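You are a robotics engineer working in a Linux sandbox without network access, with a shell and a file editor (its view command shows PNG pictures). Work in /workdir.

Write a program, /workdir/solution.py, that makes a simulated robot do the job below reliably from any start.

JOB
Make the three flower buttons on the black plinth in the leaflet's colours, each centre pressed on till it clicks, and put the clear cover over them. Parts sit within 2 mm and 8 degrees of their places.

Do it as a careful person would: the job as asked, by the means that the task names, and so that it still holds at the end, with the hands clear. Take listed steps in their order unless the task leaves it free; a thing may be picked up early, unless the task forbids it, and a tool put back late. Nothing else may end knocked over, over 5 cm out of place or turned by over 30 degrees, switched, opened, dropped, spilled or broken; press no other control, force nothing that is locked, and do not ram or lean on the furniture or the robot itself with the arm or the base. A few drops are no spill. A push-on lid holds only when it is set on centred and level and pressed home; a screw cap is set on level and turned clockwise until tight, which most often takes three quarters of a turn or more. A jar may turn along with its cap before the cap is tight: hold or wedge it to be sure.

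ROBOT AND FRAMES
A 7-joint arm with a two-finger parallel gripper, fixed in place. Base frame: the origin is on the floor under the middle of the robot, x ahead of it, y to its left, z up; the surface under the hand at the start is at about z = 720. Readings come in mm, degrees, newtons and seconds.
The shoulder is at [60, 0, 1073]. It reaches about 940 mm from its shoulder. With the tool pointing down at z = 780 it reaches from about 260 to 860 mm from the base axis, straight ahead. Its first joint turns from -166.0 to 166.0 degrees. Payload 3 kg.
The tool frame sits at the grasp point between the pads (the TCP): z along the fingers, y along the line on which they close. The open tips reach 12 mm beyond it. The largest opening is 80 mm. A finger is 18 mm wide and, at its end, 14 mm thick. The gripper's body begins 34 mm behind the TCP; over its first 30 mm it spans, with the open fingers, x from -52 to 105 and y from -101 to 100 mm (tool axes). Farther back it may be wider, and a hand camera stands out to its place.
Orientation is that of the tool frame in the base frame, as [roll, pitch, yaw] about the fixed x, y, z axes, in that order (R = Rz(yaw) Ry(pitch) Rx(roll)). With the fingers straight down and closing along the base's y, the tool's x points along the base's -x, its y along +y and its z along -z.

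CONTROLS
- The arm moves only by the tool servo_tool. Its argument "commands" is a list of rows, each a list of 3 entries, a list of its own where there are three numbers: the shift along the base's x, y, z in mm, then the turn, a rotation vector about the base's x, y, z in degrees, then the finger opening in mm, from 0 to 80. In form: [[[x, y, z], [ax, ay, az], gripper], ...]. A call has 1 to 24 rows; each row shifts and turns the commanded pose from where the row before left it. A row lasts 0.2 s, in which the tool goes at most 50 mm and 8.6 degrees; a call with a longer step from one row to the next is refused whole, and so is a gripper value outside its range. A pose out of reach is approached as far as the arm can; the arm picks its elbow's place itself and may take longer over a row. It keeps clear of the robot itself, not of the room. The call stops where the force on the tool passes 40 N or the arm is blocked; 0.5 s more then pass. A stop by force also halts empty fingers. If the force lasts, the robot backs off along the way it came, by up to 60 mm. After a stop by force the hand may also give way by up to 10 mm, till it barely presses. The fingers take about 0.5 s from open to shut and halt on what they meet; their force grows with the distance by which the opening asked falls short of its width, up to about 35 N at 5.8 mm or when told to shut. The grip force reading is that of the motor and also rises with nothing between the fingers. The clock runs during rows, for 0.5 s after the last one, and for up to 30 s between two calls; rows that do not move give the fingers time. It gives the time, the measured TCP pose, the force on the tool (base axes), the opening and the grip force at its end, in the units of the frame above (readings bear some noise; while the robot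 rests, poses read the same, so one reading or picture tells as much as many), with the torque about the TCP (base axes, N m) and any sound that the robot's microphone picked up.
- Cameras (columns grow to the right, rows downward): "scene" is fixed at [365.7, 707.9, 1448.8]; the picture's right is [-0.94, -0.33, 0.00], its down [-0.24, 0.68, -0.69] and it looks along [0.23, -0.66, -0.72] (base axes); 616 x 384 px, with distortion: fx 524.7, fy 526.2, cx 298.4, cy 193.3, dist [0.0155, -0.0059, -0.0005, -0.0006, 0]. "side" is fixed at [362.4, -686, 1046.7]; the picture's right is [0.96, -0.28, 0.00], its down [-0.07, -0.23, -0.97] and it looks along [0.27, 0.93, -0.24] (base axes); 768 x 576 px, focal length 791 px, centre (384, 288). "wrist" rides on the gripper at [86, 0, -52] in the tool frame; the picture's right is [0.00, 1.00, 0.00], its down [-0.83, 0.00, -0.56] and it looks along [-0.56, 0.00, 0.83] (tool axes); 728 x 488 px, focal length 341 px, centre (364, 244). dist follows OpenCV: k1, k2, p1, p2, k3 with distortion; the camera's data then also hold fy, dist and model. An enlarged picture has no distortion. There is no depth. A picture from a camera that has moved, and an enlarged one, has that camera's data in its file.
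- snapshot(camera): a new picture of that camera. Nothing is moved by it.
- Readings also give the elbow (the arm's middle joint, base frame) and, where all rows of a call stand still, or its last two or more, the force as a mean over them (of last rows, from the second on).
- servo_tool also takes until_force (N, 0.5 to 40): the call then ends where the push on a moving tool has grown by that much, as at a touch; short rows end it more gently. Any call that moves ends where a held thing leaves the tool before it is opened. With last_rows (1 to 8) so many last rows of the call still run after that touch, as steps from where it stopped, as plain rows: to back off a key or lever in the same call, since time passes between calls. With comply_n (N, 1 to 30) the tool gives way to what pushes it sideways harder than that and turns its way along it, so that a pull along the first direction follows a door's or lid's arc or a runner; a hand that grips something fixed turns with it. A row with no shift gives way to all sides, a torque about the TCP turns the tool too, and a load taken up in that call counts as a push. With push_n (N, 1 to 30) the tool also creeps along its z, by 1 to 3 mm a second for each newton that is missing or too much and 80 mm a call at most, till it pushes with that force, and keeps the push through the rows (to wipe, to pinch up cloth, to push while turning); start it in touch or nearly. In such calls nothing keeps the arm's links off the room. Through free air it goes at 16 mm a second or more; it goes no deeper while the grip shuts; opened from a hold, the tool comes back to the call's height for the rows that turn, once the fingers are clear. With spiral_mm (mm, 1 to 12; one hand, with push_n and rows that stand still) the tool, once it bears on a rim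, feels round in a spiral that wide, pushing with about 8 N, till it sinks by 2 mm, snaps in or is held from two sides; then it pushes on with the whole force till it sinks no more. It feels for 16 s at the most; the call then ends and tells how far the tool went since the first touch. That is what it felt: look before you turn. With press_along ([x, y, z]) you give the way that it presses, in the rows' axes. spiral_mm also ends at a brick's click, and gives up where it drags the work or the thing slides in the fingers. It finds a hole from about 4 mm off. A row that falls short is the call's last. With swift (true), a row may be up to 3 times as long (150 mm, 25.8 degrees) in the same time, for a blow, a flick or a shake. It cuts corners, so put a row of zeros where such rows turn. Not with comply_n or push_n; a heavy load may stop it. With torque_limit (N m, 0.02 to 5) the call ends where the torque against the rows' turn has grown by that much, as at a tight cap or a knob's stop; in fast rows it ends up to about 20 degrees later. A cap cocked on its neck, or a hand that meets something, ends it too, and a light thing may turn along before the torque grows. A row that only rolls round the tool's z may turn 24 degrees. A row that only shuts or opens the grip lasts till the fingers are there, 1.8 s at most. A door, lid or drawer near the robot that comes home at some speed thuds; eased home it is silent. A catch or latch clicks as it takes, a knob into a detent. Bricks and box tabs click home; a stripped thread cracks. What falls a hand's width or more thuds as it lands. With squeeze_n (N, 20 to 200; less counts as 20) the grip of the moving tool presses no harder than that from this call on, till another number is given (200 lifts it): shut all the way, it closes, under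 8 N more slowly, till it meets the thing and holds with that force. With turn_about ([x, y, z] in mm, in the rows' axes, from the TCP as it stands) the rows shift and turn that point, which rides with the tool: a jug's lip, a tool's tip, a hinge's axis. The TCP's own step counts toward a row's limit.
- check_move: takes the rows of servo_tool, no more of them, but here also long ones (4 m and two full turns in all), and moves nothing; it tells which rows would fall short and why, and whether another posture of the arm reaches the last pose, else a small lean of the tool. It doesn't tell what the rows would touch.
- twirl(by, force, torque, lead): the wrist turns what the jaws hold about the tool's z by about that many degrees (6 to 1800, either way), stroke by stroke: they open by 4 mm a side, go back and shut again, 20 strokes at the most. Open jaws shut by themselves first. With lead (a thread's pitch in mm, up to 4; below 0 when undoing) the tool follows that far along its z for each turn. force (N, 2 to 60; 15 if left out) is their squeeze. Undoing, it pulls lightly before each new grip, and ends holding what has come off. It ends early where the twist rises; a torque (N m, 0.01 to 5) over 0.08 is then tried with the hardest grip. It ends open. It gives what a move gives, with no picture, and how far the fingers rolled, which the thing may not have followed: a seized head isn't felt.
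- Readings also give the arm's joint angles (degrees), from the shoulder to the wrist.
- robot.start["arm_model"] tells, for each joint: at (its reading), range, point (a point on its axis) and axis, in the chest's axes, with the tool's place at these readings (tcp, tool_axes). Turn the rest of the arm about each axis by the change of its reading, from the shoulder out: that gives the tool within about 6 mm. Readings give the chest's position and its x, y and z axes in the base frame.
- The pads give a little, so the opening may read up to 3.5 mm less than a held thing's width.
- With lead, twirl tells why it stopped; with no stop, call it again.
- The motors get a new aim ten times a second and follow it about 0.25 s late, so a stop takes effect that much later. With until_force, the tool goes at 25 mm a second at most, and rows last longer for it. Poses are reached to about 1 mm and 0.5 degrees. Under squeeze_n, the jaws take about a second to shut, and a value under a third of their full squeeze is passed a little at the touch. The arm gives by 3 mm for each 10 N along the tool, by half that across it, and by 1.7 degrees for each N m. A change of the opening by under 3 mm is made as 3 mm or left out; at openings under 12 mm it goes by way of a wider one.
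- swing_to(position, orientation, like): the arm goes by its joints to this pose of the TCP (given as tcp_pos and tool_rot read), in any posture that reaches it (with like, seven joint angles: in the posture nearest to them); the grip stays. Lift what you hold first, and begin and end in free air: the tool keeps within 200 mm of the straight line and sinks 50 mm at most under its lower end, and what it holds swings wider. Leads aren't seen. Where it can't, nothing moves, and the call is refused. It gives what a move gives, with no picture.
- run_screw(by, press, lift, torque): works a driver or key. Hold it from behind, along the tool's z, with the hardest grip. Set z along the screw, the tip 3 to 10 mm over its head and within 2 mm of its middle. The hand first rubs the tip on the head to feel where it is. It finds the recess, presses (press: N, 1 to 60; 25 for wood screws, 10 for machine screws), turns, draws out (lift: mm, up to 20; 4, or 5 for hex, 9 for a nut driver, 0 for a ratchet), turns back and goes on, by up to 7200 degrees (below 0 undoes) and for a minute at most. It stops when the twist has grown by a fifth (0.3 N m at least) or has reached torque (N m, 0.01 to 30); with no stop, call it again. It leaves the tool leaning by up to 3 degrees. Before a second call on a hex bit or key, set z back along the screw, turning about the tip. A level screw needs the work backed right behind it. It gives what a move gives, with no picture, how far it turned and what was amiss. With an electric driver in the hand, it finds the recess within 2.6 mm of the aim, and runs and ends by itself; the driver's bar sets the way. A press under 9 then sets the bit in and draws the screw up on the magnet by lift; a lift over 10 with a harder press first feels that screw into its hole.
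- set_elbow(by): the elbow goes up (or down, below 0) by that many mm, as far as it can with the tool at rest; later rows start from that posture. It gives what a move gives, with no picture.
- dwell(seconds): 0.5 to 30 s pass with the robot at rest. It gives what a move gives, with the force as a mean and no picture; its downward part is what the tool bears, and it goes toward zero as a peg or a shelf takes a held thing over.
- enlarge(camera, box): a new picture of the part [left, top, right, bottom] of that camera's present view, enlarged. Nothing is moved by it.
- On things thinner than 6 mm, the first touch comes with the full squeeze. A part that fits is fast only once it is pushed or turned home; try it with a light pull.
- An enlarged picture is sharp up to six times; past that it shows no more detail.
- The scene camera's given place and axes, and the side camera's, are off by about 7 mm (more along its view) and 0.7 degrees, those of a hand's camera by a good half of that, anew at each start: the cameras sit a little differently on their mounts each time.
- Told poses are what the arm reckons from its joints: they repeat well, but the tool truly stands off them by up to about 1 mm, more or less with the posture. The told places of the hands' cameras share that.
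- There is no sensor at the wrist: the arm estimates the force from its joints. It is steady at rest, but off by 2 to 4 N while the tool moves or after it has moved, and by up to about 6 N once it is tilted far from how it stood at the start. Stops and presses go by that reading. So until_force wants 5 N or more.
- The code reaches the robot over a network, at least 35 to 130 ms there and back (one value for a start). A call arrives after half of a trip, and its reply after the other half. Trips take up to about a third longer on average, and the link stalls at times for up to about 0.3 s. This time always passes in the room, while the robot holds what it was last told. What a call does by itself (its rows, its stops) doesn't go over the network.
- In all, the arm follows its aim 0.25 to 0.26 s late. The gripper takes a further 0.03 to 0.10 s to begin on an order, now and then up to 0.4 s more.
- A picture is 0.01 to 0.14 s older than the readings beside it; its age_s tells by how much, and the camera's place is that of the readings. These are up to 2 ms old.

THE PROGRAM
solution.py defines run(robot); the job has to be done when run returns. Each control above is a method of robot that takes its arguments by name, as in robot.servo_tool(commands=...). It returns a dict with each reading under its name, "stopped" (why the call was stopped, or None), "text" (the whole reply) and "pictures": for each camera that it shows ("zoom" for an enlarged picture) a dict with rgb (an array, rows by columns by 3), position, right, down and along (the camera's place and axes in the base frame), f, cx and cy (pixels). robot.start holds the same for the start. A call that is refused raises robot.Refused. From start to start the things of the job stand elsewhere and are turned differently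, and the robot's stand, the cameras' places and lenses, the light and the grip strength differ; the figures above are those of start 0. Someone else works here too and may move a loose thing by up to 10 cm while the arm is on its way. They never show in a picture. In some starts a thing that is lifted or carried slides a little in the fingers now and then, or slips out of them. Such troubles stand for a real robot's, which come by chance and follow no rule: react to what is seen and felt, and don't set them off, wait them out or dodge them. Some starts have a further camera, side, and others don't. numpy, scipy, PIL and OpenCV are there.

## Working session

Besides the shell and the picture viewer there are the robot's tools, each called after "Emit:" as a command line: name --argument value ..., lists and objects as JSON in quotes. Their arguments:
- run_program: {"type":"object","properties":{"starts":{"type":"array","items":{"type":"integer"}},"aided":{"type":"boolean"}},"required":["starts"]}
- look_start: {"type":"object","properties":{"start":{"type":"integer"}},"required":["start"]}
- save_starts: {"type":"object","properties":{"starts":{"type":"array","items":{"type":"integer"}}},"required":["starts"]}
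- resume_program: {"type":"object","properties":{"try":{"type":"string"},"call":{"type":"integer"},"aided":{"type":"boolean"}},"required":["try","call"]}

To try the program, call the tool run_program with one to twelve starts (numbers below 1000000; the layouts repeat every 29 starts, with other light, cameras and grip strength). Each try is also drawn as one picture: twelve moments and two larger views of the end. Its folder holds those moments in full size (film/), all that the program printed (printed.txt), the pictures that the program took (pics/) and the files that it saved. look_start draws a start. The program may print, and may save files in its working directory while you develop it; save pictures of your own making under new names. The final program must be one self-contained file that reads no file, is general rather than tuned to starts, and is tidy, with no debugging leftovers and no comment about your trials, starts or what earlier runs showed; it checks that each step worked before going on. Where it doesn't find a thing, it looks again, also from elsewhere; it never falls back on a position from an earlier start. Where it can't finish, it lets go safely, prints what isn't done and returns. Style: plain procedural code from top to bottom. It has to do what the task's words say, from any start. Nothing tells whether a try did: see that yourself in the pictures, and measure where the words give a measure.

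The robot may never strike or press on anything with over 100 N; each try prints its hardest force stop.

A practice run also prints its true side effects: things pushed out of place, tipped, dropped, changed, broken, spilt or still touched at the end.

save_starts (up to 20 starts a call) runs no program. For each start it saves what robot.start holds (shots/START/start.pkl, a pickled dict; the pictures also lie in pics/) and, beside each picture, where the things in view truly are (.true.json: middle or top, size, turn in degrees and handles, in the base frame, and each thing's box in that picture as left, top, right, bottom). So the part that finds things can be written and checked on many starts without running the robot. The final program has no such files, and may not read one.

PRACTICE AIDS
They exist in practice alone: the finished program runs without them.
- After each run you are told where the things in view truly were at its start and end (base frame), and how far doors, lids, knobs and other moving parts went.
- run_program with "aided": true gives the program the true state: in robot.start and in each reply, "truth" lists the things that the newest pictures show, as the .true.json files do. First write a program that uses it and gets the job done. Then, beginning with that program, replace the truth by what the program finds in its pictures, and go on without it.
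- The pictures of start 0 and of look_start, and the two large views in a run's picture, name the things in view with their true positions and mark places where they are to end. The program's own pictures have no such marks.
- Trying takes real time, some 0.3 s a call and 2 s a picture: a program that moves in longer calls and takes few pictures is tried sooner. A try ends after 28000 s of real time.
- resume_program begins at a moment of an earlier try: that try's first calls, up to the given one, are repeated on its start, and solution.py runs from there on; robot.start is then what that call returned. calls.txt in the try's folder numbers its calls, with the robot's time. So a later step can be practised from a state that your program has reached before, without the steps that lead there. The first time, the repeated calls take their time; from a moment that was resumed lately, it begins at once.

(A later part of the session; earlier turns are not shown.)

```bash
cd /workdir && cat dev/p3_motion.py
```

```text
# ---------------------------------------------------------------- what the hand must keep clear of

def box_points(low, high, spacing):
    """Points on the faces of a box."""
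    axes = [np.linspace(a, b, int(np.ceil((b - a) / spacing)) + 1) for a, b in zip(low, high)]
    points = np.stack(np.meshgrid(*axes), -1).reshape(-1, 3)
    return points[(np.isclose(points, low) | np.isclose(points, high)).any(1)]


def finger_points(opening):
    return np.vstack([box_points(low, high, 4.0) for low, high in finger_boxes(opening)])


BODY_POINTS = np.vstack([
    box_points((-22, -102, -60), (22, 102, -34), 12.0), box_points((-32, -110, -105), (32, 104, -60), 20.0),
    box_points((-53, -22, -102), (-32, 22, -56), 15.0), box_points((-62, -62, -240), (62, 62, -105), 30.0),
    apply(shift(94, 0, -64) @ turn(y=-34.0), box_points((-15, -15, -15), (15, 15, 15), 10.0))])

# Per kind its solids: half length and half width (no width where it is round), bottom and top.
SOLIDS = {"back": [(DISC_RADIUS, 0, -BACK_FOOT, 0), (POST_RADIUS, 0, 0, POST_HEIGHT)], "centre": [(7.5, 0, 0, 10)],
          "large": [(21, 0, -1.5, 1.5)], "small": [(15, 0, -1.5, 1.5)], "cover": [(COVER[0], COVER[1], -COVER[2], 0)],
          "plinth": [(BASE[0], BASE[1], -PLINTH_TOP, -STEP[2]), (STEP[0], STEP[1], -STEP[2], 0)]}


def distance_to(points, kind, pose):
    """The least distance of the points from a thing, below 0 inside it."""
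    local = apply(inverse(pose), points)
    least = np.inf
    for half_x, half_y, bottom, top in SOLIDS[kind]:
        level = abs(local[:, :2]) - [half_x, half_y] if half_y else np.hypot(*local[:, :2].T)[:, None] - half_x
        beyond = np.c_[level, abs(local[:, 2] - (top + bottom) / 2) - (top - bottom) / 2]
        least = min(least, (np.linalg.norm(np.maximum(beyond, 0), axis=1) + np.minimum(beyond.max(1), 0)).min())
    return least


def leaflet_gaps(points):
    """Each point's distance from the leaflets, below 0 behind them."""
    leaflet = state["leaflet"]
    if leaflet is None:
        return np.full(len(points), 1000.0)
    local = apply(inverse(leaflet["pose"]), points)
    beside = np.interp(local[:, 0], leaflet["sideways"], leaflet["bare"])
    return np.where(beside > 3.0, np.hypot(np.maximum(local[:, 2], 0.0), beside - 3.0), local[:, 2])


def clearance(tool, opening, skip=()):
    """The hand's least distance from the leaflet and the known things, and its body's from the table."""
    body = apply(tool, BODY_POINTS)
    points = np.vstack([body, apply(tool, finger_points(opening))])
    least = min(leaflet_gap(points) - 3.0, body[:, 2].min() - TABLE - 3.0)
    points = points[points[:, 2] < TABLE + 80.0]
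    for thing in state["things"]:
        if len(points) and not any(thing is other for other in skip) and apart(tool, thing["pose"]) < 260.0:
            least = min(least, distance_to(points, thing["kind"], thing["pose"]))
    return least


def spare_reach(tool):
    """By how much the arm could stretch farther in this pose."""
    flange = tool[:3, 3] - 207.0 * tool[:3, 2] - SHOULDER
    along = flange @ tool[:3, 2]
    return 719.0 - np.hypot(along, np.sqrt(flange @ flange - along ** 2) - 88.0)


def awkwardness(tool):
    """A cost for wrist headings far from the natural one; infinite out of reach."""
    heading = tool_angles(tool)[0] - bearing(tool[:3, 3])
    if not -92.0 <= heading <= 190.0 or spare_reach(tool) < 4.0:
        return np.inf
    return abs(heading) / 90.0 + max(12.0 - spare_reach(tool), 0.0) / 4.0


# ---------------------------------------------------------------- moving

OVER_THE_SHOULDER = ((-380, 250, 1200, 10), (-380, -50, 1200, 30), (-60, -150, 1330, 30), (200, -150, 1330, 15), (450, 0, 1150, 0))


def note(reply):
    """Keep the readings of a reply."""
    tool = shift(*reply["tcp_pos"])
    tool[:3, :3] = Rotation.from_euler("xyz", reply["tool_rot"], degrees=True).as_matrix()
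    state.update(tool=tool, opening=reply["opening"], force=np.array(reply["ft_force"], float))
    state["clicks"] += reply["text"].lower().count("click")
    return reply


def servo(changes, **options):
    """Send rows of (shift, turn); stop at the first call that is stopped."""
    rows = rows_of(changes)
    for first in range(0, len(rows), 24):
        reply = note(state["robot"].servo_tool(commands=rows[first:first + 24], **options))
        if reply["stopped"]:
            break
    return reply


def poses_between(start, end, step):
    (heading, lean), (last_heading, last_lean) = tool_angles(start), tool_angles(end)
    way = end[:3, 3] - start[:3, 3]
    angle = np.hypot(last_heading - heading, np.linalg.norm(last_lean - lean))
    count = int(np.ceil(max(np.linalg.norm(way) / step, angle / 7.5, 1.0)))
    return [tool_pose(start[:3, 3] + t * way, heading + t * (last_heading - heading), lean + t * (last_lean - lean))
            for t in np.arange(1, count + 1) / count]


def move(*targets, step=35.0, rest=1, **options):
    """Go in straight lines through the targets."""
    poses = [state["tool"]]
    for target in targets:
        poses += poses_between(poses[-1], target, step)
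    return servo([difference(a, b) for a, b in zip(poses, poses[1:])] + [np.zeros(6)] * rest, **options)


def settle(target, within=0.3):
    """Land on the target. The arm skips tiny steps, so each correction rides on a small bob."""
    bob = np.array([0, 0, 2.5, 0, 0, 0])
    for attempt in range(8):
        miss = difference(state["tool"], target)
        if np.hypot(*miss[:2]) < within + 0.03 * attempt and abs(miss[2]) < 0.7 and np.linalg.norm(miss[3:]) < 0.6:
            return
        servo([bob + miss, -bob])


def set_grip(opening):
    state["grip"] = float(np.clip(opening, 0.0, 80.0))
    return servo([np.zeros(6)] * 3)


def at_height(pose, z):
    return shift(z=z - pose[2, 3]) @ pose


def travel(target, opening=None, hanging=0.0):
    """Rise over the things, go across, keeping off the leaflet, and come down on the target."""
    here = state["tool"]
    lowest = min(apply(pose, np.vstack([BODY_POINTS, [0, 0, TIP + hanging]]))[:, 2].min() - pose[2, 3] for pose in (here, target))
    height = max(TABLE + 62.0 - lowest, min(here[2, 3], target[2, 3]))
    start, end = (at_height(pose, max(pose[2, 3], height)) for pose in (here, target))
    across = [end]
    if "leaflet" in state:
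        away = unit(state["leaflet"][:3, 2] * [1, 1, 0])
        gap = min(leaflet_gap(apply(pose, BODY_POINTS)) for pose in poses_between(start, end, 20.0))
        if gap < min(12.0, *(leaflet_gap(apply(pose, BODY_POINTS)) - 1.0 for pose in (start, end))):
            across = [shift(*away * (25.0 - gap)) @ pose for pose in (start, end)] + [end]
    if start[2, 3] > here[2, 3] + 3.0:
        move(start, step=20.0, rest=0)
    if opening is not None:
        state["grip"] = opening
    return move(*across, target, rest=2)


def rows_of(changes):
    return [[[float(v) for v in change[:3]], [float(v) for v in change[3:]], float(state["grip"])] for change in changes]


def reachable(*targets):
    poses = [state["tool"], *targets]
    reply = state["robot"].check_move(commands=rows_of([difference(a, b) for a, b in zip(poses, poses[1:])]))
    return "would fall short" not in reply


def swing(target):
    """Go to a pose in free air by the joints, into the arm's natural posture."""
    angles = Rotation.from_matrix(target[:3, :3]).as_euler("xyz", degrees=True)
    try:
        note(state["robot"].swing_to(position=target[:3, 3].tolist(), orientation=angles.tolist(),
                                     like=[bearing(target[:3, 3]), 0, 0, 130, 0, 50, 0]))
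    except state["robot"].Refused:
        move(target)


def unwind(target):
    """Reach the first pose. An arm that begins behind the robot's mast has to come over the shoulder."""
    if state["tool"][0, 3] < 0 and not reachable(at_height(target, state["tool"][2, 3])):
        way = [state["tool"]] + [tool_pose(place, heading) for *place, heading in OVER_THE_SHOULDER]
        for start, end in zip(way, way[1:]):
            servo([difference(start, end) / 12] * 12)
    swing(target)


def look(points, margin=6.0):
    """An enlarged hand-camera picture of these points, or None if they lie outside its view."""
    lens = state["lens"]
    pixels = project({**lens, "pose": state["tool"] @ state["camera"] @ state["mount"]}, points)
    distance = np.linalg.norm(np.mean(points, 0) - apply(state["tool"], state["camera"][:3, 3]))
    size = np.array(lens["size"], float)
    low, high = pixels.min(0) - margin * lens["f"] / distance, pixels.max(0) + margin * lens["f"] / distance
    low, high = np.clip(low, 0, size), np.clip(high, 0, size)
    if (high - low < 6).any():
        return None
    half = size / 2 * np.clip(((high - low) / size).max(), 1 / 6, 1.0)
    middle = np.clip((low + high) / 2, half, size - half)
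    box = [int(round(v)) for v in (*(middle - half), *(middle + half))]
    return hand_view(state["robot"].enlarge(camera="wrist", box=box)["pictures"]["zoom"])


def look_at(kind, pose, margin=6.0):
    """The views (one or none) of a thing from where the hand stands."""
    corners = [box_points((-x, -(y or x), bottom), (x, y or x, top), 1000.0) for x, y, bottom, top in SOLIDS[kind][-1 if kind == "plinth" else 0:]]
    view = look(apply(pose, np.vstack(corners)), margin)
    return [view] if view else []


def viewpoint(point, height, ahead, heading=None):
    """A free pose in reach with the TCP that high over the point and up to that far beyond it."""
    heading = bearing(point) if heading is None else heading
    pose = tool_pose(point + [0, 0, height] + ahead * direction(heading), heading)
    for _ in range(40):
        if spare_reach(pose) > 15.0 and leaflet_gap(apply(pose, BODY_POINTS)) > 20.0:
            break
        pose = shift(*-6.0 * direction(bearing(point))) @ pose
    return pose
```

```bash
cd /workdir && cat dev/p4_find.py
```

```text
# ---------------------------------------------------------------- maps of the table, one pixel to the mm

MAP = 900


def finger_mask(view):
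    """1 where the picture shows the room, 0 on the fingers and at its border."""
    mask = np.pad(np.ones(np.subtract(view["rgb"].shape[:2], 6), np.float32), 3)
    for low, high in finger_boxes(view["opening"]):
        corners = project(view, apply(view["tool"], box_points(low - 2.0, high + 2.0, 100.0)))
        cv2.fillConvexPoly(mask, cv2.convexHull(corners.astype(np.int32)), 0.0)
    return mask


def top_view(views, z, kind=None):
    """The views laid on a level plane and averaged: their colours or, for a kind of thing, their edges."""
    points = np.stack(np.meshgrid(np.arange(MAP), np.arange(MAP), [z]), -1)[:, :, 0] + np.r_[state["corner"], 0]
    total, weights = 0.0, 1e-3
    for view in views:
        pixels = project(view, points).astype(np.float32)
        source = tones(view, kind) if kind else view["rgb"].astype(np.float32)
        flat, mask = (cv2.remap(image, pixels, None, cv2.INTER_LINEAR, borderMode=cv2.BORDER_REPLICATE)
                      for image in (source, finger_mask(view)))
        depth = np.maximum((points - view["pose"][:3, 3]) @ view["pose"][:3, 2], 50.0)
        weight = (mask * view["f"] ** 2 * (view["pose"][2, 3] - z) / depth ** 3).astype(np.float32)[..., None]
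        total = total + weight * (edge_field(flat, 1.0, 0.012) if kind else flat)
        weights = weights + weight
    return total / weights


def on_map(image, points):
    return sample(image, np.asarray(points)[..., :2] - state["corner"])


def outline_scores(field, edges, yaws):
    """For each place on the map: how well the outline agrees with the edges there at its best yaw, and that yaw."""
    spectrum = fft.rfft2(field, axes=(0, 1))
    scores, best = np.full((MAP, MAP), -1.0), np.zeros((MAP, MAP))
    for yaw in yaws:
        columns, rows = np.round(apply(turn(z=yaw), edges[:, :3])[:, :2]).astype(int).T
        template = np.zeros_like(field)
        np.add.at(template, (rows, columns), -doubled(apply(turn(z=yaw), edges[:, 3:6])) / len(edges))
        score = fft.irfft2((spectrum * fft.rfft2(template, axes=(0, 1)).conj()).sum(2), (MAP, MAP))
        best[score > scores] = yaw
        scores = np.maximum(scores, score)
    return scores, best


def peaks(scores, yaws, z, spacing, count):
    """The poses at the best local maxima that lie before the leaflet and within the arm's reach."""
    rows, columns = np.nonzero(scores == cv2.dilate(scores, np.ones((2 * spacing + 1,) * 2, np.uint8)))
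    places = np.c_[np.c_[columns, rows] + state["corner"], np.full(len(rows), z)]
    allowed = (leaflet_gaps(places) > 0.0) & (abs(np.hypot(*places[:, :2].T) - 630.0) < 330.0)
    allowed &= distance_transform_edt(state["colours"].sum(2) > 1.0)[rows, columns] > 20.0
    order = [index for index in np.argsort(-scores[rows, columns]) if allowed[index]][:count]
    return [shift(*places[index]) @ turn(z=yaws[rows[index], columns[index]]) for index in order]


def colours_at(views, points):
    """The colours in which the views show these points, as rows; the sharpest views come first."""
    ranked = sorted(views, key=lambda view: -pixels_per_mm(view, np.mean(points, 0)))
    return [sample(view["rgb"], project(view, points)).astype(float) for view in ranked if in_sight(view, points).all()]


# ---------------------------------------------------------------- finding the things

def leaflet_plane(points):
    """The leaning plane that holds most of these points: its origin at the foot, x sideways, z out of the paper."""
    options = []
    for yaw in bearing(state["middle"]) - 90.0 + np.arange(-45.0, 45.0, 0.25):
        plane = shift(z=TABLE) @ turn(z=yaw) @ turn(x=90.0 - LEAFLET_LEAN)
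        depths = np.sort(apply(inverse(plane), points)[:, 2])
        counts = np.searchsorted(depths, depths + 4.0) - np.arange(len(depths))
        first = np.argmax(counts)
        back = np.median(depths[first:first + counts[first]]) / np.cos(np.radians(LEAFLET_LEAN))
        options.append((counts[first], shift(*-back * direction(yaw + 90.0)) @ plane))
    return max(options, key=lambda option: option[0])


def find_leaflet(views, matches):
    """The leaflet's plane and, along its foot, the distance to the nearest paper; None if too little print is seen."""
    points, misses, sound = triangulate(views, matches, state["mount"])
    points = points[sound & (abs(misses) < 2.0) & (abs(points[:, 2] - TABLE - 150.0) < 125.0)]
    count, plane = leaflet_plane(points) if len(points) else (0, None)
    if count < 30:
        return None
    local = apply(inverse(plane), points)
    printed = local[abs(local[:, 2]) < 15.0, 0]
    sideways = np.arange(-1000.0, 1001.0)
    grid = apply(plane, np.stack(np.meshgrid(sideways, np.arange(8.0, 100.0, 8.0), [0.0]), -1).reshape(-1, 3))
    votes, seen = 0.0, 0.5
    for view in views:
        pixels, visible = project(view, grid), in_sight(view, grid)
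        upward = unit(project(view, grid + plane[:3, 1]) - pixels)
        votes = votes - visible * (sample(edge_field(tones(view, "leaflet"), 1.5, 0.03), pixels) * doubled(upward)).sum(1)
        seen = seen + visible
    upright = (votes / seen).reshape(-1, len(sideways)).mean(0)
    held = (abs(sideways[:, None] - printed) < LEAFLET_HALF).sum(1)
    middle = sideways[np.argmax((np.roll(upright, LEAFLET_HALF) + np.roll(upright, -LEAFLET_HALF)) * (held > 0.9 * held.max()))]
    # Another sheet may stand in the same row, so only a strip without print on each side counts as free.
    beyond = abs(sideways - middle) - LEAFLET_HALF
    others = np.r_[printed[abs(printed - middle) > LEAFLET_HALF + 60.0], np.inf]
    bare = (beyond > 0.0) & (beyond < 130.0) & (abs(sideways[:, None] - others).min(1) > 30.0)
    return {"pose": plane, "sideways": sideways, "bare": distance_transform_edt(bare)}


def brightness(colours):
    return np.log(np.sum(colours, -1) + 30.0)


def tint(colours):
    """Red against green and green against blue, as shares of the whole and measured from the table's."""
    return -np.diff(colours, axis=-1) / (np.sum(colours, -1, keepdims=True) + 30.0) - state["table tint"]


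def band_mean(image, inner, outer):
    radius = np.hypot(*np.mgrid[-outer:outer + 1, -outer:outer + 1])
    band = np.float32((radius >= inner) & (radius <= outer))
    return cv2.filter2D(image, -1, band / band.sum())


def band_spread(image, inner, outer):
    return np.sqrt(np.maximum(band_mean(image ** 2, inner, outer) - band_mean(image, inner, outer) ** 2, 0.0))


def round_about(image, pose, *radii):
    """A map's values on circles about a place."""
    return on_map(image, apply(pose, np.vstack([circle(radius, 0.0, 24)[:, :3] for radius in radii])))


def colourfulness(pose, *radii):
    return np.median(np.linalg.norm(tint(round_about(state["colours"], pose, *radii)), axis=1))


def roundness(field, radius):
    """For each place on the map, how well a circle near it agrees with the edges."""
    return cv2.dilate(outline_scores(field, circle(radius, 0.0, 60), [0.0])[0].astype(np.float32), np.ones((7, 7), np.uint8))


def find_backs(field):
    """Ivory discs that are brighter than the table round them: (score, pose), the best first."""
    light, hue = brightness(state["colours"]), np.linalg.norm(tint(state["colours"]) - IVORY, axis=2).astype(np.float32)
    rounds = roundness(field, DISC_RADIUS)
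    scores = band_mean(light, 4, 10) - band_mean(light, 13, 16) - 4.0 * np.maximum(band_mean(hue, 0, 10) - 0.04, 0.0)
    found = []
    for pose in peaks(scores * rounds, np.zeros_like(scores), TABLE + BACK_FOOT, 9, 40):
        disc, outside = round_about(state["colours"], pose, 7.0, 9.0), round_about(light, pose, 16.0)
        score = min(np.percentile(brightness(disc), 30) - np.percentile(outside, 60), 0.3) * on_map(rounds, pose[:3, 3])
        if np.linalg.norm(np.median(tint(disc), 0) - IVORY) < 0.06 and colourfulness(pose, 18.0) < 0.035:
            found.append((float(score), pose))
    return sorted((pair for pair in found if pair[0] > 0.04), key=lambda pair: -pair[0])


def find_centres(field, backs):
    """Small colourless spots full of reflections on the calm table: (score, pose), the best first."""
    light, hue = brightness(state["colours"]), np.linalg.norm(tint(state["colours"]), axis=2).astype(np.float32)
    for back in backs:
        cv2.circle(light, np.int32(back[:2, 3] - state["corner"]).tolist(), 14, float(np.median(round_about(light, back, 19.0))), -1)
    rounds = roundness(field, CENTRE_PROFILE[0][0] + 0.3)
    gleam = cv2.dilate(light, np.ones((7, 7), np.uint8)) - band_mean(light, 11, 16)
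    scores = band_mean(np.minimum(band_spread(light, 0, 8), gleam) - 2.0 * band_mean(hue, 0, 8), 0, 4) * band_mean(rounds, 0, 4)
    found = []
    for pose in peaks(scores, np.zeros_like(scores), TABLE, 7, 80):
        inside, outside = round_about(light, pose, 2.0, 4.0, 6.0), round_about(light, pose, 13.0, 16.0)
        level = np.median(outside)
        score = min(inside.std(), inside.max() - level) - np.percentile(abs(outside - level), 65)
        if colourfulness(pose, 3.0, 6.0) < 0.07 and colourfulness(pose, 14.0) < 0.035:
            found.append((float(score * on_map(rounds, pose[:3, 3])), pose))
    return sorted((pair for pair in found if pair[0] > 0.03), key=lambda pair: -pair[0])


def colour_of(views, kind, pose):
    """The name of a ring's colour, by its petals."""
    offset, radius = PETALS[kind]
    seen = colours_at(views, apply(pose, circle(offset + 0.2 * radius, 1.5, 5)[:, :3]))
    if not seen:
        return None
    hue = tint(np.median(np.vstack(seen[:3]), 0))
    state["dbg"] = hue
    if np.linalg.norm(hue) < 0.09:
        return "white"
    return min(HUES[kind], key=lambda name: abs(wrapped(bearing(hue) - HUES[kind][name])))


def find_rings(views, field, kind):
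    scores, yaws = outline_scores(field, ring_outline(np.array([0, 0, 1000.0]), kind), np.arange(0, 72, 6))
    poses = [fit(views, kind, pose, RESTING, (2.0, 1.5)) for pose in peaks(scores, yaws, TABLE + RING_ON_PEG, 12, 10)]
    return sorted(((agreement(views, kind, pose), pose) for pose in poses), key=lambda pair: -pair[0])


def label_side(views, pose):
    """How much more golden the base's -y side is than its +y side."""
    golden = []
    for side in (-1, 1):
        spots = apply(pose, line((-30, side * BASE[1], -16.5), (30, side * BASE[1], -16.5), 3.0)[:, :3])
        facing = [view for view in views if side * unit(view["pose"][:3, 3] - spots.mean(0)) @ pose[:3, 1] > 0.2]
        golden.append(max([np.median(tint(colours).sum(1)) for colours in colours_at(facing, spots)], default=0.0))
    return golden[0] - golden[1]


def find_plinths(views, field):
    edges = np.vstack([circle(HOLE_RADIUS, 0.0, 36, x=x) for x in SEATS])
    scores, yaws = outline_scores(field, edges, np.arange(0, 180, 1.5))
    poses = [fit(views, "plinth", pose, RESTING, (2.0, 1.5)) for pose in peaks(scores, yaws, TABLE + PLINTH_TOP, 20, 8)]
    return sorted(((agreement(views, "plinth", pose), pose) for pose in poses), key=lambda pair: -pair[0])


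def find_covers(views, field):
    scores, yaws = outline_scores(field, rectangle(COVER[0] - 1.0, COVER[1] - 1.0, 0.0, 1.0), np.arange(0, 180, 1.5))
    poses = peaks(scores, yaws, TABLE + COVER[2], 12, 15)
    return [(on_map(scores.astype(np.float32), pose[:3, 3]), pose) for pose in poses]
```

```bash
cd /workdir && cat dev/p5_job.py; echo -------; cat dev/aided.py; echo -------; cat dev/debug.py; echo ------; cat dev/gather.py; echo -----; cat dev/ds.py
```

```text
# ---------------------------------------------------------------- picking up

# Per kind: the width between the pads, the opening to come in with, and the fingertips' level in its frame.
GRIPS = {"back": (7.0, 17.0, 1.3), "large": (39.7, 50.0, -3.5), "small": (28.3, 38.0, -2.6),
         "centre": (15.0, 22.0, 1.3), "cover": (57.0, 70.0, -13.0)}
TIP_CORNERS = np.array([(x, y, z) for y in (-1, 1) for x, z in ((-9, 7), (-5, TIP), (5, TIP), (9, 7))], float)
RESTING = (3.0, 3.0, 0.4, 0.3, 0.3, 10.0)
IN_HAND = (1.5, 1.5, 1.0, 4.0, 4.0, 4.0)


def grasp_pose(thing, heading, lean):
    """The tool with its pads about the thing's axis and its lowest fingertip at the proper level."""
    kind, pose = thing["kind"], thing["pose"]
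    width, _, level = GRIPS[kind]
    tool = tool_pose((0, 0, 0), heading, lean)
    local = np.eye(4)
    local[:3, :3] = pose[:3, :3].T @ tool[:3, :3]
    local = shift(*-apply(local, [0, 0, 8.0])) @ local
    lowest = apply(local, TIP_CORNERS * [1, width / 2, 1])[:, 2].min()
    tool = pose @ shift(z=level - lowest) @ local
    if kind in PETALS:
        offset, radius = PETALS[kind]
        side = np.sign(np.cos(np.radians(5 * (bearing(inverse(pose)[:3, :3] @ tool[:3, 1])))))
        tool = tool @ shift(y=side * (offset + radius - width / 2))
    return tool


def grasp_headings(thing):
    yaw = bearing(thing["pose"][:3, 0])
    if thing["kind"] in PETALS:
        return yaw + 18.0 + 36.0 * np.arange(10)
    return yaw + np.array([0.0, 180.0]) if thing["kind"] == "cover" else bearing(thing["pose"][:3, 3]) + np.arange(-90.0, 181.0, 15.0)


def plan_grasp(thing):
    """The best heading and lean to take the thing with, or None."""
    kind, pose = thing["kind"], thing["pose"]
    opening = GRIPS[kind][1]
    outward = -direction(bearing(pose[:3, 3]) + 90.0)
    own = lean_onto(pose[:3, 2]) if tilt_of(pose) > 10.0 else np.zeros(3)
    leans = [own * share for share in (1.0, 0.75, 0.5)] if own.any() else [outward * tilt for tilt in (0, 5, 10, 15, 20, 25, 30, 35)]
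    options = []
    for lean in leans:
        for heading in grasp_headings(thing):
            tool = grasp_pose(thing, heading, lean)
            cost = awkwardness(tool)
            if np.isfinite(cost):
                askew = np.degrees(np.arcsin(abs(tool[:3, :2].T @ pose[:3, 2])))
                cost += askew[0] / 5.0 + askew[1] / 2.0
                options.append((cost, heading, lean, tool))
    best = (np.inf, None)
    for cost, heading, lean, tool in sorted(options, key=lambda option: option[0]):
        if cost < best[0]:
            gap = min(clearance(tool @ shift(z=-back), opening, [thing]) for back in (0.0, 12.0, 30.0))
            cost += 2.0 * max(5.0 - gap, 0.0) + 50.0 * (gap < 0.5) + clutter_cost(tool, opening)
            best = min(best, (cost, (heading, lean)), key=lambda pair: pair[0])
    return best[1]


def guesses_for(kind, pose):
    """The ways in which a thing at about this pose may lie."""
    x, y = pose[:2, 3]
    if kind in PETALS:
        return [shift(x, y, pose[2, 3]) @ turn(z=yaw) for yaw in range(0, 72, 6)]
    if kind == "cover":
        return [pose @ turn(z=yaw) for yaw in range(-4, 5)]
    if kind == "centre":
        return [shift(x, y, TABLE)]
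    tipped = [shift(x, y, TABLE + 9.0) @ turn(z=way) @ turn(y=TIPPED) for way in range(0, 360, 20)]
    return [shift(x, y, TABLE + BACK_FOOT)] + tipped


def slack_for(thing):
    return (3.0, 3.0, 1.0, 8.0, 8.0, 8.0) if tilt_of(thing["pose"]) > 10.0 else RESTING


def inspect(thing):
    """Look at the thing from above and fit it there: the views, or None if it is not in its place."""
    kind = thing["kind"]
    travel(viewpoint(thing["pose"][:3, 3], 130.0 if kind == "cover" else 85.0, 50.0), 80.0)
    views = look_at(kind, thing["pose"], 14.0)
    score, pose = best_fit(views, kind, guesses_for(kind, thing["pose"]), 8.0, RESTING)
    pose = fit(views, kind, pose, slack_for({"pose": pose}))
    if agreement(views, kind, pose) < 0.35:
        return None
    thing["pose"] = pose
    note_clutter(thing)
    return views


def see_held(thing, held):
    """Look at the thing in the fingers: its pose in the tool frame, or None if it is not seen there."""
    kind = thing["kind"]
    pose = state["tool"] @ held
    views = look_at(kind, pose)
    pose = fit(views, kind, pose, IN_HAND, (3.0, 1.5, 0.8, 0.5, 0.4))
    return inverse(state["tool"]) @ pose if agreement(views, kind, pose) > 0.3 else None


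def holding(kind):
    return GRIPS[kind][0] - 5.5 < state["opening"] < GRIPS[kind][0] + 3.5


def pick(thing):
    """Take the thing up: its pose in the tool frame, or None."""
    kind = thing["kind"]
    views = inspect(thing)
    plan = plan_grasp(thing) if views else None
    if plan is None:
        return None
    travel(grasp_pose(thing, *plan) @ shift(z=-32.0), GRIPS[kind][1])
    close_views = look_at(kind, thing["pose"])
    pose = fit(views + close_views, kind, thing["pose"], slack_for(thing))
    if agreement(close_views, kind, pose) < 0.3:
        return None
    thing["pose"] = pose
    tool = grasp_pose(thing, *plan)
    if move(tool @ shift(z=-2.5), step=5.0, rest=0, until_force=7.0)["stopped"]:
        move(tool @ shift(z=-32.0))
        return None
    move(tool)
    settle(tool)
    set_grip(0.0)
    held = inverse(state["tool"]) @ pose
    if not holding(kind):
        set_grip(GRIPS[kind][1])
        move(tool @ shift(z=-32.0))
        return None
    move(shift(z=10.0) @ tool, step=5.0, rest=0)
    move(shift(z=45.0) @ tool, step=15.0)
    return see_held(thing, held) if holding(kind) else None


# ---------------------------------------------------------------- setting down

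# Per kind: its origin's height over the plinth when seated, and how far over that it first meets its guide.
SEATED = {"back": (2.0, 7.0), "large": (3.5, 11.0), "small": (6.5, 8.0), "centre": (8.0, 5.0), "cover": (28.0, 6.0)}


def seat_poses(kind, seat):
    """All poses in which the part is rightly seated."""
    plinth = state["plinth"]["pose"]
    pose = plinth @ shift(SEATS[seat], 0, SEATED[kind][0])
    if kind in ("large", "small", "centre"):
        pose[:2, 3] = state["stacks"][seat][0]["pose"][:2, 3]
    yaws = {"large": np.arange(0, 360, 72), "small": np.arange(36, 360, 72), "cover": (0, 180)}.get(kind, np.arange(0, 360, 10))
    return [pose @ turn(z=yaw) for yaw in yaws]


def release_opening(kind):
    return GRIPS[kind][0] + 7.0


def plan_seat(thing, held, seat):
    """Which of the seat's poses suits the hand best."""
    kind, costs = thing["kind"], []
    for goal in seat_poses(kind, seat):
        tool = goal @ inverse(held)
        cost = awkwardness(tool)
        if np.isfinite(cost):
            gap = clearance(tool, release_opening(kind), [thing, state["plinth"]] + state["stacks"][seat])
            cost += 2.0 * max(5.0 - gap, 0.0)
        costs.append(cost)
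    return int(np.argmin(costs))


def see_post(seat):
    back = state["stacks"][seat][0]
    view = look(apply(back["pose"], [[0, 0, 8.0]]), 12.0)
    pose = fit([view], "post", back["pose"], (1.0, 1.0, 0.05, 0.1, 0.1, 0.1), (1.0, 0.6, 0.4))
    return agreement([view], "post", pose), pose


def place(thing, held, seat):
    kind = thing["kind"]
    choice = plan_seat(thing, held, seat)
    entry = SEATED[kind][1]
    hanging = 25.0 if kind == "cover" else 10.0
    goal = seat_poses(kind, seat)[choice]
    travel(shift(z=entry + (30.0 if kind == "cover" else 20.0)) @ goal @ inverse(held), hanging=hanging)
    held = see_held(thing, held)
    if held is None:
        return False
    if kind in ("back", "cover"):
        views = look_at("plinth", state["plinth"]["pose"])
        pose = fit(views, "plinth", state["plinth"]["pose"], (1.0, 1.0, 0.05, 0.02, 0.02, 0.5))
        agreement(views, "plinth", pose)
    else:
        see_post(seat)
    tool = goal @ inverse(held)
    lowest_tip = apply(tool, TIP_CORNERS * [1, GRIPS[kind][0] / 2, 1])[:, 2].min()
    floor = state["plinth"]["pose"][2, 3] + {"back": 2.0, "large": 0.0, "small": 5.0, "centre": 8.0, "cover": -6.0}[kind]
    tool = shift(z=max(floor + 0.7 - lowest_tip, 0.0)) @ tool
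    above = at_height(tool, (goal @ inverse(held))[2, 3] + entry + 2.5)
    move(above, step=10.0)
    settle(above, 0.25)
    move(tool, step=2.5, rest=0, until_force=6.0)
    if kind == "centre":
        clicks = state["clicks"]
        for _ in range(6):
            servo([np.array([0, 0, -2.0, 0, 0, 0])])
            if state["clicks"] > clicks or state["force"][2] > 30.0:
                break
        servo([np.array([0, 0, state["force"][2] / 3.3, 0, 0, 0])])
    set_grip(release_opening(kind))
    move(shift(z=32.0) @ state["tool"], step=10.0)
    views = look_at(kind, goal)
    thing["pose"] = fit(views, kind, goal, (1.0, 1.0, 0.3, 1.0, 1.0, 5.0))
    agreement(views, kind, thing["pose"])
    if kind != "cover":
        state["stacks"][seat].append(thing)
    return True


# ---------------------------------------------------------------- the job

def calibrate():
    """Touch the plinth for its height, then look at it from several sides to learn how the camera sits."""
    plinth = state["plinth"]["pose"]
    middle = plinth[:3, 3]
    facing = bearing(middle)
    views = []
    for turned, height, ahead, aside in ((0, 115, 45, 55), (0, 115, 45, -55), (-75, 60, 0, 0), (0, 60, 0, 0), (80, 60, 0, 0), (150, 110, 0, 0)):
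        point = middle + aside * direction(facing + 90.0)
        travel(viewpoint(point, height, ahead, facing + turned), 80.0)
        views += look_at("plinth", plinth, 10.0)
    spot = tool_pose(apply(plinth, [27.5, 0, TIP + 14.0]), facing)
    travel(spot, 0.0)
    move(shift(z=-22.0) @ spot, step=1.0, rest=0, until_force=6.0)
    servo([np.array([0, 0, -3.0, 0, 0, 0])])
    height = state["tool"][2, 3] - TIP
    move(spot)
    error, state["plinth"]["pose"], spread = solve_mount(views, plinth, height)
    state["mount"] = mount_pose(error)


def run(robot):
    wrist = robot.start["pictures"]["wrist"]
    state.clear()
    state.update(robot=robot, clicks=0, grip=80.0, mount=np.eye(4), stacks=[[], [], []], things=[])
    note(robot.start)
    state["camera"] = inverse(state["tool"]) @ told_pose(wrist)
    state["lens"] = {"f": wrist["f"], "middle": np.array([wrist["cx"], wrist["cy"]]), "size": wrist["rgb"].shape[1::-1]}
    survey()
    calibrate()
    steps = [("back", None, seat) for seat in range(3)]
    steps += [("large", colour, seat) for seat, colour in enumerate(("orange", "pink", "green"))]
    steps += [("small", colour, seat) for seat, colour in enumerate(("white", "yellow", "red"))]
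    steps += [("centre", None, seat) for seat in range(3)] + [("cover", None, 1)]
    for kind, colour, seat in steps:
        thing = next_thing(kind, colour)
        held = pick(thing)
        if held is None or not place(thing, held, seat):
            print("failed", kind, colour, seat)
            return
    travel(shift(z=100.0) @ state["tool"], 80.0)
-------
def clutter_cost(tool, opening): return 0.0
def note_clutter(thing): pass
def survey():
    robot = state["robot"]
    scene = robot.start["pictures"]["scene"]
    aim = scene["position"] + scene["along"] * (TABLE - scene["position"][2]) / scene["along"][2]
    b = bearing(aim)
    truth = list(robot.start["truth"])
    for turned, radius, z in ((-22, 470, 990), (0, 470, 990), (24, 470, 990), (20, 690, 960), (0, 690, 960), (-20, 690, 960)):
        travel(tool_pose(radius * direction(b + turned) + [0, 0, z], b + turned), 80.0)
        out = robot.snapshot(camera="wrist"); hand_view(out["pictures"]["wrist"]); truth += out["truth"]
    seen = set()
    for t in truth:
        key = (t["name"], tuple(t["centre"]))
        if key in seen: continue
        seen.add(key); x, y, z = t["centre"]; n = t["name"].split()
        P = lambda z: shift(x, y, z) @ turn(z=t["yaw"])
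        if "plinth" in n: state["plinth"] = {"kind": "plinth", "pose": P(747.0)}; state["things"].append(state["plinth"])
        elif "back" in n: state["things"].append({"kind": "back", "colour": None, "pose": P(729.0)})
        elif "centre" in n: state["things"].append({"kind": "centre", "colour": None, "pose": P(720.0)})
        elif "cover" in n: state["things"].append({"kind": "cover", "colour": None, "pose": P(754.0)})
        elif "petal" in n: state["things"].append({"kind": n[0], "colour": n[1], "pose": P(742.5)})
        elif n == ["leaflet"]:
            print(t)
            if "leaflet" not in state or np.linalg.norm(aim[:2] - [x, y]) < np.linalg.norm(aim[:2] - state["leaflet"][:2, 3]):
                state["leaflet"] = P(z) @ turn(x=65.0) @ shift(z=3.0)
    print([t["kind"] for t in state["things"]], state.get("leaflet"))
def next_thing(kind, colour):
    used = [t for s in state["stacks"] for t in s]
    return min((t for t in state["things"] if t["kind"] == kind and t["colour"] == colour and not any(t is u for u in used)), key=lambda t: np.hypot(*t["pose"][:2, 3]))


-------


# ======== development logging
import time as _time
np.set_printoptions(precision=2, suppress=True, linewidth=200)
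_log = {"calls": 0, "ims": [], "t": 0}
def _show(p): return '%s yaw %.1f tilt %.1f' % (p[:3, 3], bearing(p[:3, 0]), tilt_of(p))
def _say(*a):
    with open("log.txt", "a") as f: print('[%d %.0fs]' % (_log["calls"], _log["t"]), *a, file=f)
class _Spy:
    def __init__(s, r): s._r = r; s.start = r.start; s.Refused = r.Refused
    def __getattr__(s, n):
        def f(**k):
            out = getattr(s._r, n)(**k); _log["calls"] += 1; _log["t"] = out.get("t", _log["t"])
            if out.get("truth"): _log.setdefault("truths", []).append(out["truth"])
            if n == "servo_tool":
                lines = [l for l in out["text"].split("\n") if l.split(":")[0] not in ("t","tcp_pos","tool_rot","ft_force","moment","opening","finger_force","joint angles","elbow","chest position","chest axes") and not l.startswith("joints allow")]
                _say('   servo', len(k["commands"]), {a: b for a, b in k.items() if a != "commands"} or '', 'g%.0f' % k["commands"][-1][2], out["tcp_pos"], out["tool_rot"], 'F', out["ft_force"], 'o', out["opening"], *lines)
            if n in ("swing_to", "check_move"): _say('   ' + n, out.get("tcp_pos"), out.get("joint angles"), out["text"][:100] if n == "check_move" else out["stopped"])
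            return out
        return f
def _wrap(name, after):
    inner = globals()[name]
    def f(*a, **k):
        out = inner(*a, **k); after(out, *a, **k); return out
    globals()[name] = f
def _agreed(out, views, kind, pose):
    import sys
    who = sys._getframe(2).f_code.co_name
    if who in ("<genexpr>", "<listcomp>", "best_fit") or not views: return
    _say('agree', who, kind, '%.2f' % out, _show(pose), '| tool', _show(inverse(state["tool"]) @ pose), 'pic', views[-1].get("n"))
    im = views[-1]["rgb"].copy()
    for u in visible_outline(views[-1], kind, pose)[1]: cv2.circle(im, tuple(np.round(u * 16).astype(int).tolist()), 26, (0, 255, 0), -1, cv2.LINE_AA, 4)
    im = cv2.resize(im, (364, 244), interpolation=cv2.INTER_AREA)
    cv2.putText(im, '%d %s %s %.2f' % (_log["calls"], who, kind, out), (3, 14), 0, 0.45, (255, 255, 0), 1)
    cv2.imwrite('fit_%04d_%d_%s_%s.jpg' % (_log["calls"], len(_log["ims"]), who, kind), im[:, :, ::-1]); _log["ims"].append(0)
def _viewed(out, picture):
    out["n"] = _log["calls"]
    _log.setdefault("views", {})[_log["calls"]] = {k: out[k] for k in ("told", "pose", "f", "middle", "tool", "opening")}
_wrap("agreement", _agreed)
_wrap("hand_view", _viewed)
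_wrap("solve_mount", lambda out, v, p, h: _say('mount', out[0], _show(out[1]), 'spread %.2f' % out[2]))
_wrap("plan_grasp", lambda out, t: _say('plan', t["kind"], _show(t["pose"]), out, out and 'gap %.1f reach %.1f' % (clearance(grasp_pose(t, *out[:2]), GRIPS[t["kind"]][1], [t]), spare_reach(grasp_pose(t, *out[:2])))))
_wrap("pick", lambda out, t: _say('PICK', t["kind"], t.get("colour"), None if out is None else _show(out)))
_wrap("place", lambda out, t, h, s: _say('PLACE', t["kind"], t.get("colour"), s, out, 'in plinth', _show(inverse(state["plinth"]["pose"]) @ t["pose"])))
_run = run
def run(robot):
    import pickle
    try: _run(_Spy(robot))
    finally:
        pickle.dump({"views": _log.get("views"), "truths": _log.get("truths"), "mount": state.get("mount"), "leaflet": state.get("leaflet"),
                     "things": [{k: v for k, v in t.items() if k in ("kind", "colour", "pose")} for t in state["things"]]}, open("log.pkl", "wb"))
------

# ======== dataset gathering
def rays_through(view, pixels):
    return unit(np.c_[(pixels - view["middle"]) / view["f"], np.ones(len(pixels))] @ view["pose"][:3, :3].T)

def surface_points(views, miss):
    sift = cv2.SIFT_create(contrastThreshold=0.012)
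    for view in views:
        if "features" not in view:
            view["features"] = sift.detectAndCompute(cv2.cvtColor(view["rgb"], cv2.COLOR_RGB2GRAY), None)
    points = []
    for index, a in enumerate(views):
        for b in views[:index]:
            pairs = [m for m, n in cv2.BFMatcher().knnMatch(a["features"][1], b["features"][1], k=2) if m.distance < 0.8 * n.distance]
            ra = rays_through(a, np.reshape([a["features"][0][m.queryIdx].pt for m in pairs], (-1, 2)))
            rb = rays_through(b, np.reshape([b["features"][0][m.trainIdx].pt for m in pairs], (-1, 2)))
            normal, base = np.cross(ra, rb), b["pose"][:3, 3] - a["pose"][:3, 3]
            square = (normal ** 2).sum(1) + 1e-9
            ta, tb = (np.cross(base, rb) * normal).sum(1) / square, (np.cross(base, ra) * normal).sum(1) / square
            good = (abs(unit(normal) @ base) < miss) & (ta > 150) & (tb > 150) & (square > 0.02)
            points.append((a["pose"][:3, 3] + ta[:, None] * ra)[good])
    return np.vstack(points)

def leaflet_from(points):
    points = points[(points[:, 2] > TABLE + 30) & (points[:, 2] < TABLE + 280)]
    best = None
    for yaw in np.arange(-180, 180, 1.0):
        n = direction(yaw) * np.cos(np.radians(30)) + [0, 0, 0.5]
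        d = np.sort(points @ n)
        k = np.searchsorted(d, d + 8) - np.arange(len(d))
        if best is None or k.max() > best[0]: best = (k.max(), yaw, n, d[np.argmax(k)] + 4)
    _, yaw, n, d = best
    near = points[abs(points @ n - d) < 4]
    return shift(*near.mean(0)) @ turn(z=yaw + 90) @ turn(x=60.0)

def run_data(robot):
    wrist = robot.start["pictures"]["wrist"]
    state.clear()
    state.update(robot=robot, clicks=0, grip=80.0, mount=np.eye(4), stacks=[[], [], []], things=[])
    note(robot.start)
    state["camera"] = inverse(state["tool"]) @ told_pose(wrist)
    state["lens"] = {"f": wrist["f"], "middle": np.array([wrist["cx"], wrist["cy"]]), "size": wrist["rgb"].shape[1::-1]}
    scene = robot.start["pictures"]["scene"]
    aim = scene["position"] + scene["along"] * (TABLE - scene["position"][2]) / scene["along"][2]
    b = bearing(aim)
    truth = list(robot.start["truth"]); views = []
    def tag(vs, *label):
        for v in vs: _log["views"][v["n"]]["tag"] = label
    unwind(tool_pose(470 * direction(b - 22) + [0, 0, 990], b - 22))
    for turned, radius, z in ((-22, 470, 990), (0, 470, 990), (24, 470, 990), (20, 690, 960), (0, 690, 960), (-20, 690, 960)):
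        travel(tool_pose(radius * direction(b + turned) + [0, 0, z], b + turned), 80.0)
        out = robot.snapshot(camera="wrist"); views.append(hand_view(out["pictures"]["wrist"])); truth += out["truth"]; tag(views[-1:], "survey")
        W, H = state["lens"]["size"]
        for x in (0, W // 2):
            for y in (0, H // 2):
                tag([hand_view(robot.enlarge(camera="wrist", box=[x, y, x + W // 2, y + H // 2])["pictures"]["zoom"])], "tile")
    seen = set()
    for t in truth[::-1]:
        key = (t["name"], tuple(np.round(np.array(t["centre"]) / 1.0)))
        if key in seen: continue
        seen.add(key); x, y, z = t["centre"]; n = t["name"].split()
        P = lambda z: shift(x, y, z) @ turn(z=t["yaw"])
        if "plinth" in n: state["plinth"] = {"kind": "plinth", "pose": P(747.0)}; state["things"].append(state["plinth"])
        elif "back" in n: state["things"].append({"kind": "back", "colour": None, "pose": P(729.0)})
        elif "centre" in n: state["things"].append({"kind": "centre", "colour": None, "pose": P(720.0)})
        elif "cover" in n: state["things"].append({"kind": "cover", "colour": None, "pose": P(754.0)})
        elif "petal" in n: state["things"].append({"kind": n[0], "colour": n[1], "pose": P(742.5)})
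    state["leaflet"] = leaflet_from(surface_points(views, 6.0))
    calibrate()
    for v in views: v["pose"] = v["told"] @ state["mount"]
    state["leaflet"] = leaflet_from(surface_points(views, 2.0))
    for t in state["things"]:
        if t["kind"] in ("back", "centre", "cover") or t.get("colour") == "white":
            p = t["pose"][:3, 3]
            travel(viewpoint(p, 130.0 if t["kind"] == "cover" else 85.0, 50.0), 80.0)
            tag(look_at(t["kind"], t["pose"], 14.0), "inspect", t["kind"], p)
            if t["kind"] in ("centre", "cover"):
                travel(viewpoint(p, 110.0 if t["kind"] == "cover" else 60.0, 0.0, bearing(p) + 80.0), 80.0)
                tag(look_at(t["kind"], t["pose"], 14.0), "side", t["kind"], p)
    travel(shift(z=100.0) @ state["tool"], 80.0)
_run = run_data
-----
exec(open('/workdir/dev/off.py').read())
DIRS=sorted([d for d in glob.glob('/workdir/runs/01[1-4]_start*')+glob.glob('/workdir/runs/023_*') if d!='/workdir/runs/012_start6'],key=lambda d:int(d.split('start')[1]))
def num(d): return int(d.split('start')[1])
def dirof(n): return [d for d in DIRS if num(d)==n][0]
def load(d,tags=None):
    l=pickle.load(open(d+'/log.pkl','rb'))
    files=[f for f in sorted(glob.glob(d+'/pics/*.png'),key=lambda f:int(os.path.basename(f).split('_')[0])) if not os.path.basename(f).startswith('000')]
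    keys=sorted(l['views']); assert len(keys)==len(files),(d,len(keys),len(files))
    V=[]
    for k,f in zip(keys,files):
        v=dict(l['views'][k]); v['n']=k; v['file']=f; v.setdefault('tag',('cal',))
        if tags and v['tag'][0] not in tags: continue
        v['rgb']=cv2.imread(f)[:,:,::-1].copy(); v['pose']=v['told'].copy(); V.append(v)
    l['V']=V
    l['camera']=NOM@mount_pose(np.mean([errof(inverse(NOM)@inverse(v['tool'])@v['told']) for v in l['views'].values()],0)); state['camera']=l['camera']
    for v in V: v['tool']=v['told']@inverse(l['camera'])
    T={}
    for tr in [json.load(open(f))['things'] for f in glob.glob('/workdir/shots/%d/pics/*.true.json'%num(d))]+l['truths'][:30]:
        for t in tr:
            if not any(k[0]==t['name'] and np.hypot(k[1]-t['centre'][0],k[2]-t['centre'][1])<5 for k in T): T[(t['name'],*t['centre'][:2])]=t
    l['T']=list(T.values())
    c=json.load(open(d+'/pics/000_scene.json')); p,a=np.array(c['position']),np.array(c['along']); l['aim']=p+a*(720-p[2])/a[2]
    if os.path.exists('/workdir/dev/mounts.pkl'): l['best']=pickle.load(open('/workdir/dev/mounts.pkl','rb')).get(num(d))
    return l
def tagged(l,*t): return [v for v in l['V'] if v['tag'][0] in t]
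def setmount(l,e):
    state['mount']=mount_pose(np.array(e))
    for v in l['V']: v['pose']=v['told']@state['mount']
def true(l,word): return [t for t in l['T'] if word in t['name']]
def errof(M): return np.r_[M[:3,3],Rotation.from_matrix(M[:3,:3]).as_rotvec(degrees=True)]
def prep(d):
    l=load(d,('survey',)); setmount(l,l['best']); state['corner']=np.round(l['aim'][:2])-450; state['middle']=l['aim']
    l['M']={k:v.astype(np.float32) for k,v in np.load('/workdir/dev/maps/%d.npz'%num(d)).items()}; state['colours']=l['M']['c727']; state['stacks']=[[],[],[]]; state['table tint']=0; state['table tint']=np.median(tint(state['colours'][250:650,250:650]).reshape(-1,2),0)
    f='/workdir/dev/maps/lf%d.pkl'%num(d); state['leaflet']=pickle.load(open(f,'rb')) if os.path.exists(f) else None
    return l
```

```bash
cd /workdir && cat dev/off.py; echo ----; cat dev/d4.py; echo ----; cat dev/d5.py; echo ---; cat dev/tile.py; ls runs | tail -20; ls runs/023_start6 | head
```

```text
# offline helpers: load the program's functions and saved pictures
import sys, json, glob, os, pickle, time, cv2, numpy as np
for _f in sorted(glob.glob('/workdir/dev/p[0-9]_*.py')): exec(compile(open(_f).read(),_f,'exec'))
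np.set_printoptions(precision=2,suppress=True,linewidth=170)
NOM=np.eye(4); NOM[:3,:3]=Rotation.from_matrix(np.array([[0,1,0],[-.827,0,-.562],[-.562,0,.827]]).T).as_matrix(); NOM[:3,3]=[86.5,0,-52.5]
state.update(mount=np.eye(4),stacks=[[],[],[]])
def loadv(f,opening=80):
    d=json.load(open(f[:-4]+'.json')); d['rgb']=cv2.imread(f)[:,:,::-1].copy()
    state['tool']=told_pose(d)@inverse(NOM); state['opening']=opening
    v=hand_view(d); v['file']=f; return v
def draw(view,kind,pose,im=None,col=(0,255,0)):
    im=view['rgb'].copy() if im is None else im
    for u in visible_outline(view,kind,pose)[1]: cv2.circle(im,tuple(np.round(u*16).astype(int).tolist()),20,col,-1,cv2.LINE_AA,4)
    return im
def sheet(ims,out,cols=3,w=480,labels=None):
    t=[]
    for i,im in enumerate(ims):
        im=cv2.resize(im,(w,int(w*im.shape[0]/im.shape[1])),interpolation=cv2.INTER_AREA)
        if labels: cv2.putText(im,str(labels[i]),(3,14),0,0.45,(255,255,0),1)
        t.append(im)
    h=max(i.shape[0] for i in t); t=[np.vstack([i,np.zeros((h-i.shape[0],w,3),np.uint8)]) for i in t]
    while len(t)%cols: t.append(np.zeros_like(t[0]))
    cv2.imwrite(out,np.vstack([np.hstack(t[i:i+cols]) for i in range(0,len(t),cols)])[:,:,::-1])
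def show(p): return '%s yaw %.1f tilt %.1f'%(p[:3,3],bearing(p[:3,0]),tilt_of(p))
----
exec(open('/workdir/dev/ds.py').read())
ims=[];labs=[]
for d in DIRS:
    l=prep(d); s='%3d'%num(d); B=find_backs(l['M']['e729']); C=find_centres(l['M']['e725'],[p for _,p in B[:3]])
    for kind,f in (('back',B),('centre',C)):
        T=[t for t in l['T'] if t['name']=='button '+kind]; s+=' | '
        for t in T:
            if min(np.hypot(*(P[:2,3]-t['centre'][:2])) for _,P in f)>8: ims.insert(0,cv2.getRectSubPix(state['colours'].astype(np.uint8),(60,60),tuple((t['centre'][:2]-state['corner']).tolist()))); labs.insert(0,'%d MISS'%num(d))
        if kind=='back': s=s[:3]; continue
        for i,(sc,P) in enumerate(f[:5]):
            e=min(np.hypot(*(P[:2,3]-t['centre'][:2])) for t in T)
            s+=('%.2f(%.0f) '%(sc,e) if e<8 else 'F%.2f '%sc)
            if e>=8: ims.append(cv2.getRectSubPix(state['colours'].astype(np.uint8),(60,60),tuple((P[:2,3]-state['corner']).tolist()))); labs.append('%d %s %.2f'%(num(d),kind[0],sc))
    print(s,end='\n' if num(d)%2 else '   ')
sheet(ims[:48],'m.png',16,110,labs)
----
exec(open('/workdir/dev/ds.py').read())
H={}
for d in DIRS:
    l=prep(d); V=l['V']; s='%3d'%num(d); t0=time.time()
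    for kind in PETALS:
        T=[t for t in l['T'] if t['name'].startswith(kind) and 'petal' in t['name']]; s+=' | '
        for sc,P in find_rings(V,l['M']['e742'],kind)[:4]:
            t=min(T,key=lambda t:np.hypot(*(P[:2,3]-t['centre'][:2]))); e=np.hypot(*(P[:2,3]-t['centre'][:2])); c=colour_of(V,kind,P)
            if e<5: H.setdefault(t['name'].split()[1],[]).append((np.linalg.norm(state['dbg']),bearing(state['dbg']))); s+='%.2f%s%s '%(sc,'' if c in t['name'] else '!'+str(c),'' if abs(wrapped(bearing(P[:3,0])-t['yaw'],72))<4 else 'Y')
            else: s+='F%.2f '%sc
    t=true(l,'plinth')[0]; s+='| '
    for sc,P in find_plinths(V,l['M']['e747'])[:2]:
        e=np.hypot(*(P[:2,3]-t['centre'][:2])); g=label_side(V,P)
        s+='%.2f(%.0f %.0f g%.2f) '%(sc,e,wrapped(bearing(P[:3,0])+180*(g<0)-t['yaw']),abs(g)) if e<5 else 'F%.2f '%sc
    t=true(l,'cover')[0]; s+='| '
    for sc,P in find_covers(V,l['M']['e754'])[:4]:
        e=np.hypot(*(P[:2,3]-t['centre'][:2])); s+='%.2f(%.0f %.0f) '%(sc,e,wrapped(bearing(P[:3,0])-t['yaw'],180)) if e<8 else 'F%.2f '%sc
    print(s)
print('%.1fs'%(time.time()-t0))
for k,v in H.items(): print(k,len(v),np.min(v,0),np.median(v,0),np.max(v,0))
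---
import sys, cv2, numpy as np
# usage: tile.py out cols width files...
out,cols,w=sys.argv[1],int(sys.argv[2]),int(sys.argv[3]); ims=[]
for f in sys.argv[4:]:
    rot=f.endswith('@'); f=f.rstrip('@')
    im=cv2.imread(f)
    if rot: im=im[::-1,::-1].copy()
    im=cv2.resize(im,(w,int(w*im.shape[0]/im.shape[1])),interpolation=cv2.INTER_AREA)
    cv2.putText(im,f.split('/')[-1][:22],(3,14),0,0.45,(0,255,255),1); ims.append(im)
h=max(i.shape[0] for i in ims)
ims=[np.vstack([i,np.zeros((h-i.shape[0],w,3),np.uint8)]) for i in ims]
while len(ims)%cols: ims.append(np.zeros_like(ims[0]))
cv2.imwrite(out,np.vstack([np.hstack(ims[i:i+cols]) for i in range(0,len(ims),cols)]))
013_start19
014_start20
014_start21
014_start22
014_start23
014_start24
014_start25
014_start26
014_start27
014_start28
015_start6
017_start6
018_start6
019_start6
020_start6
021_start6
022_start325
023_start325
023_start6
024_start0
calls.txt
film
film.png
log.pkl
log.txt
pics
printed.txt
solution.py
```

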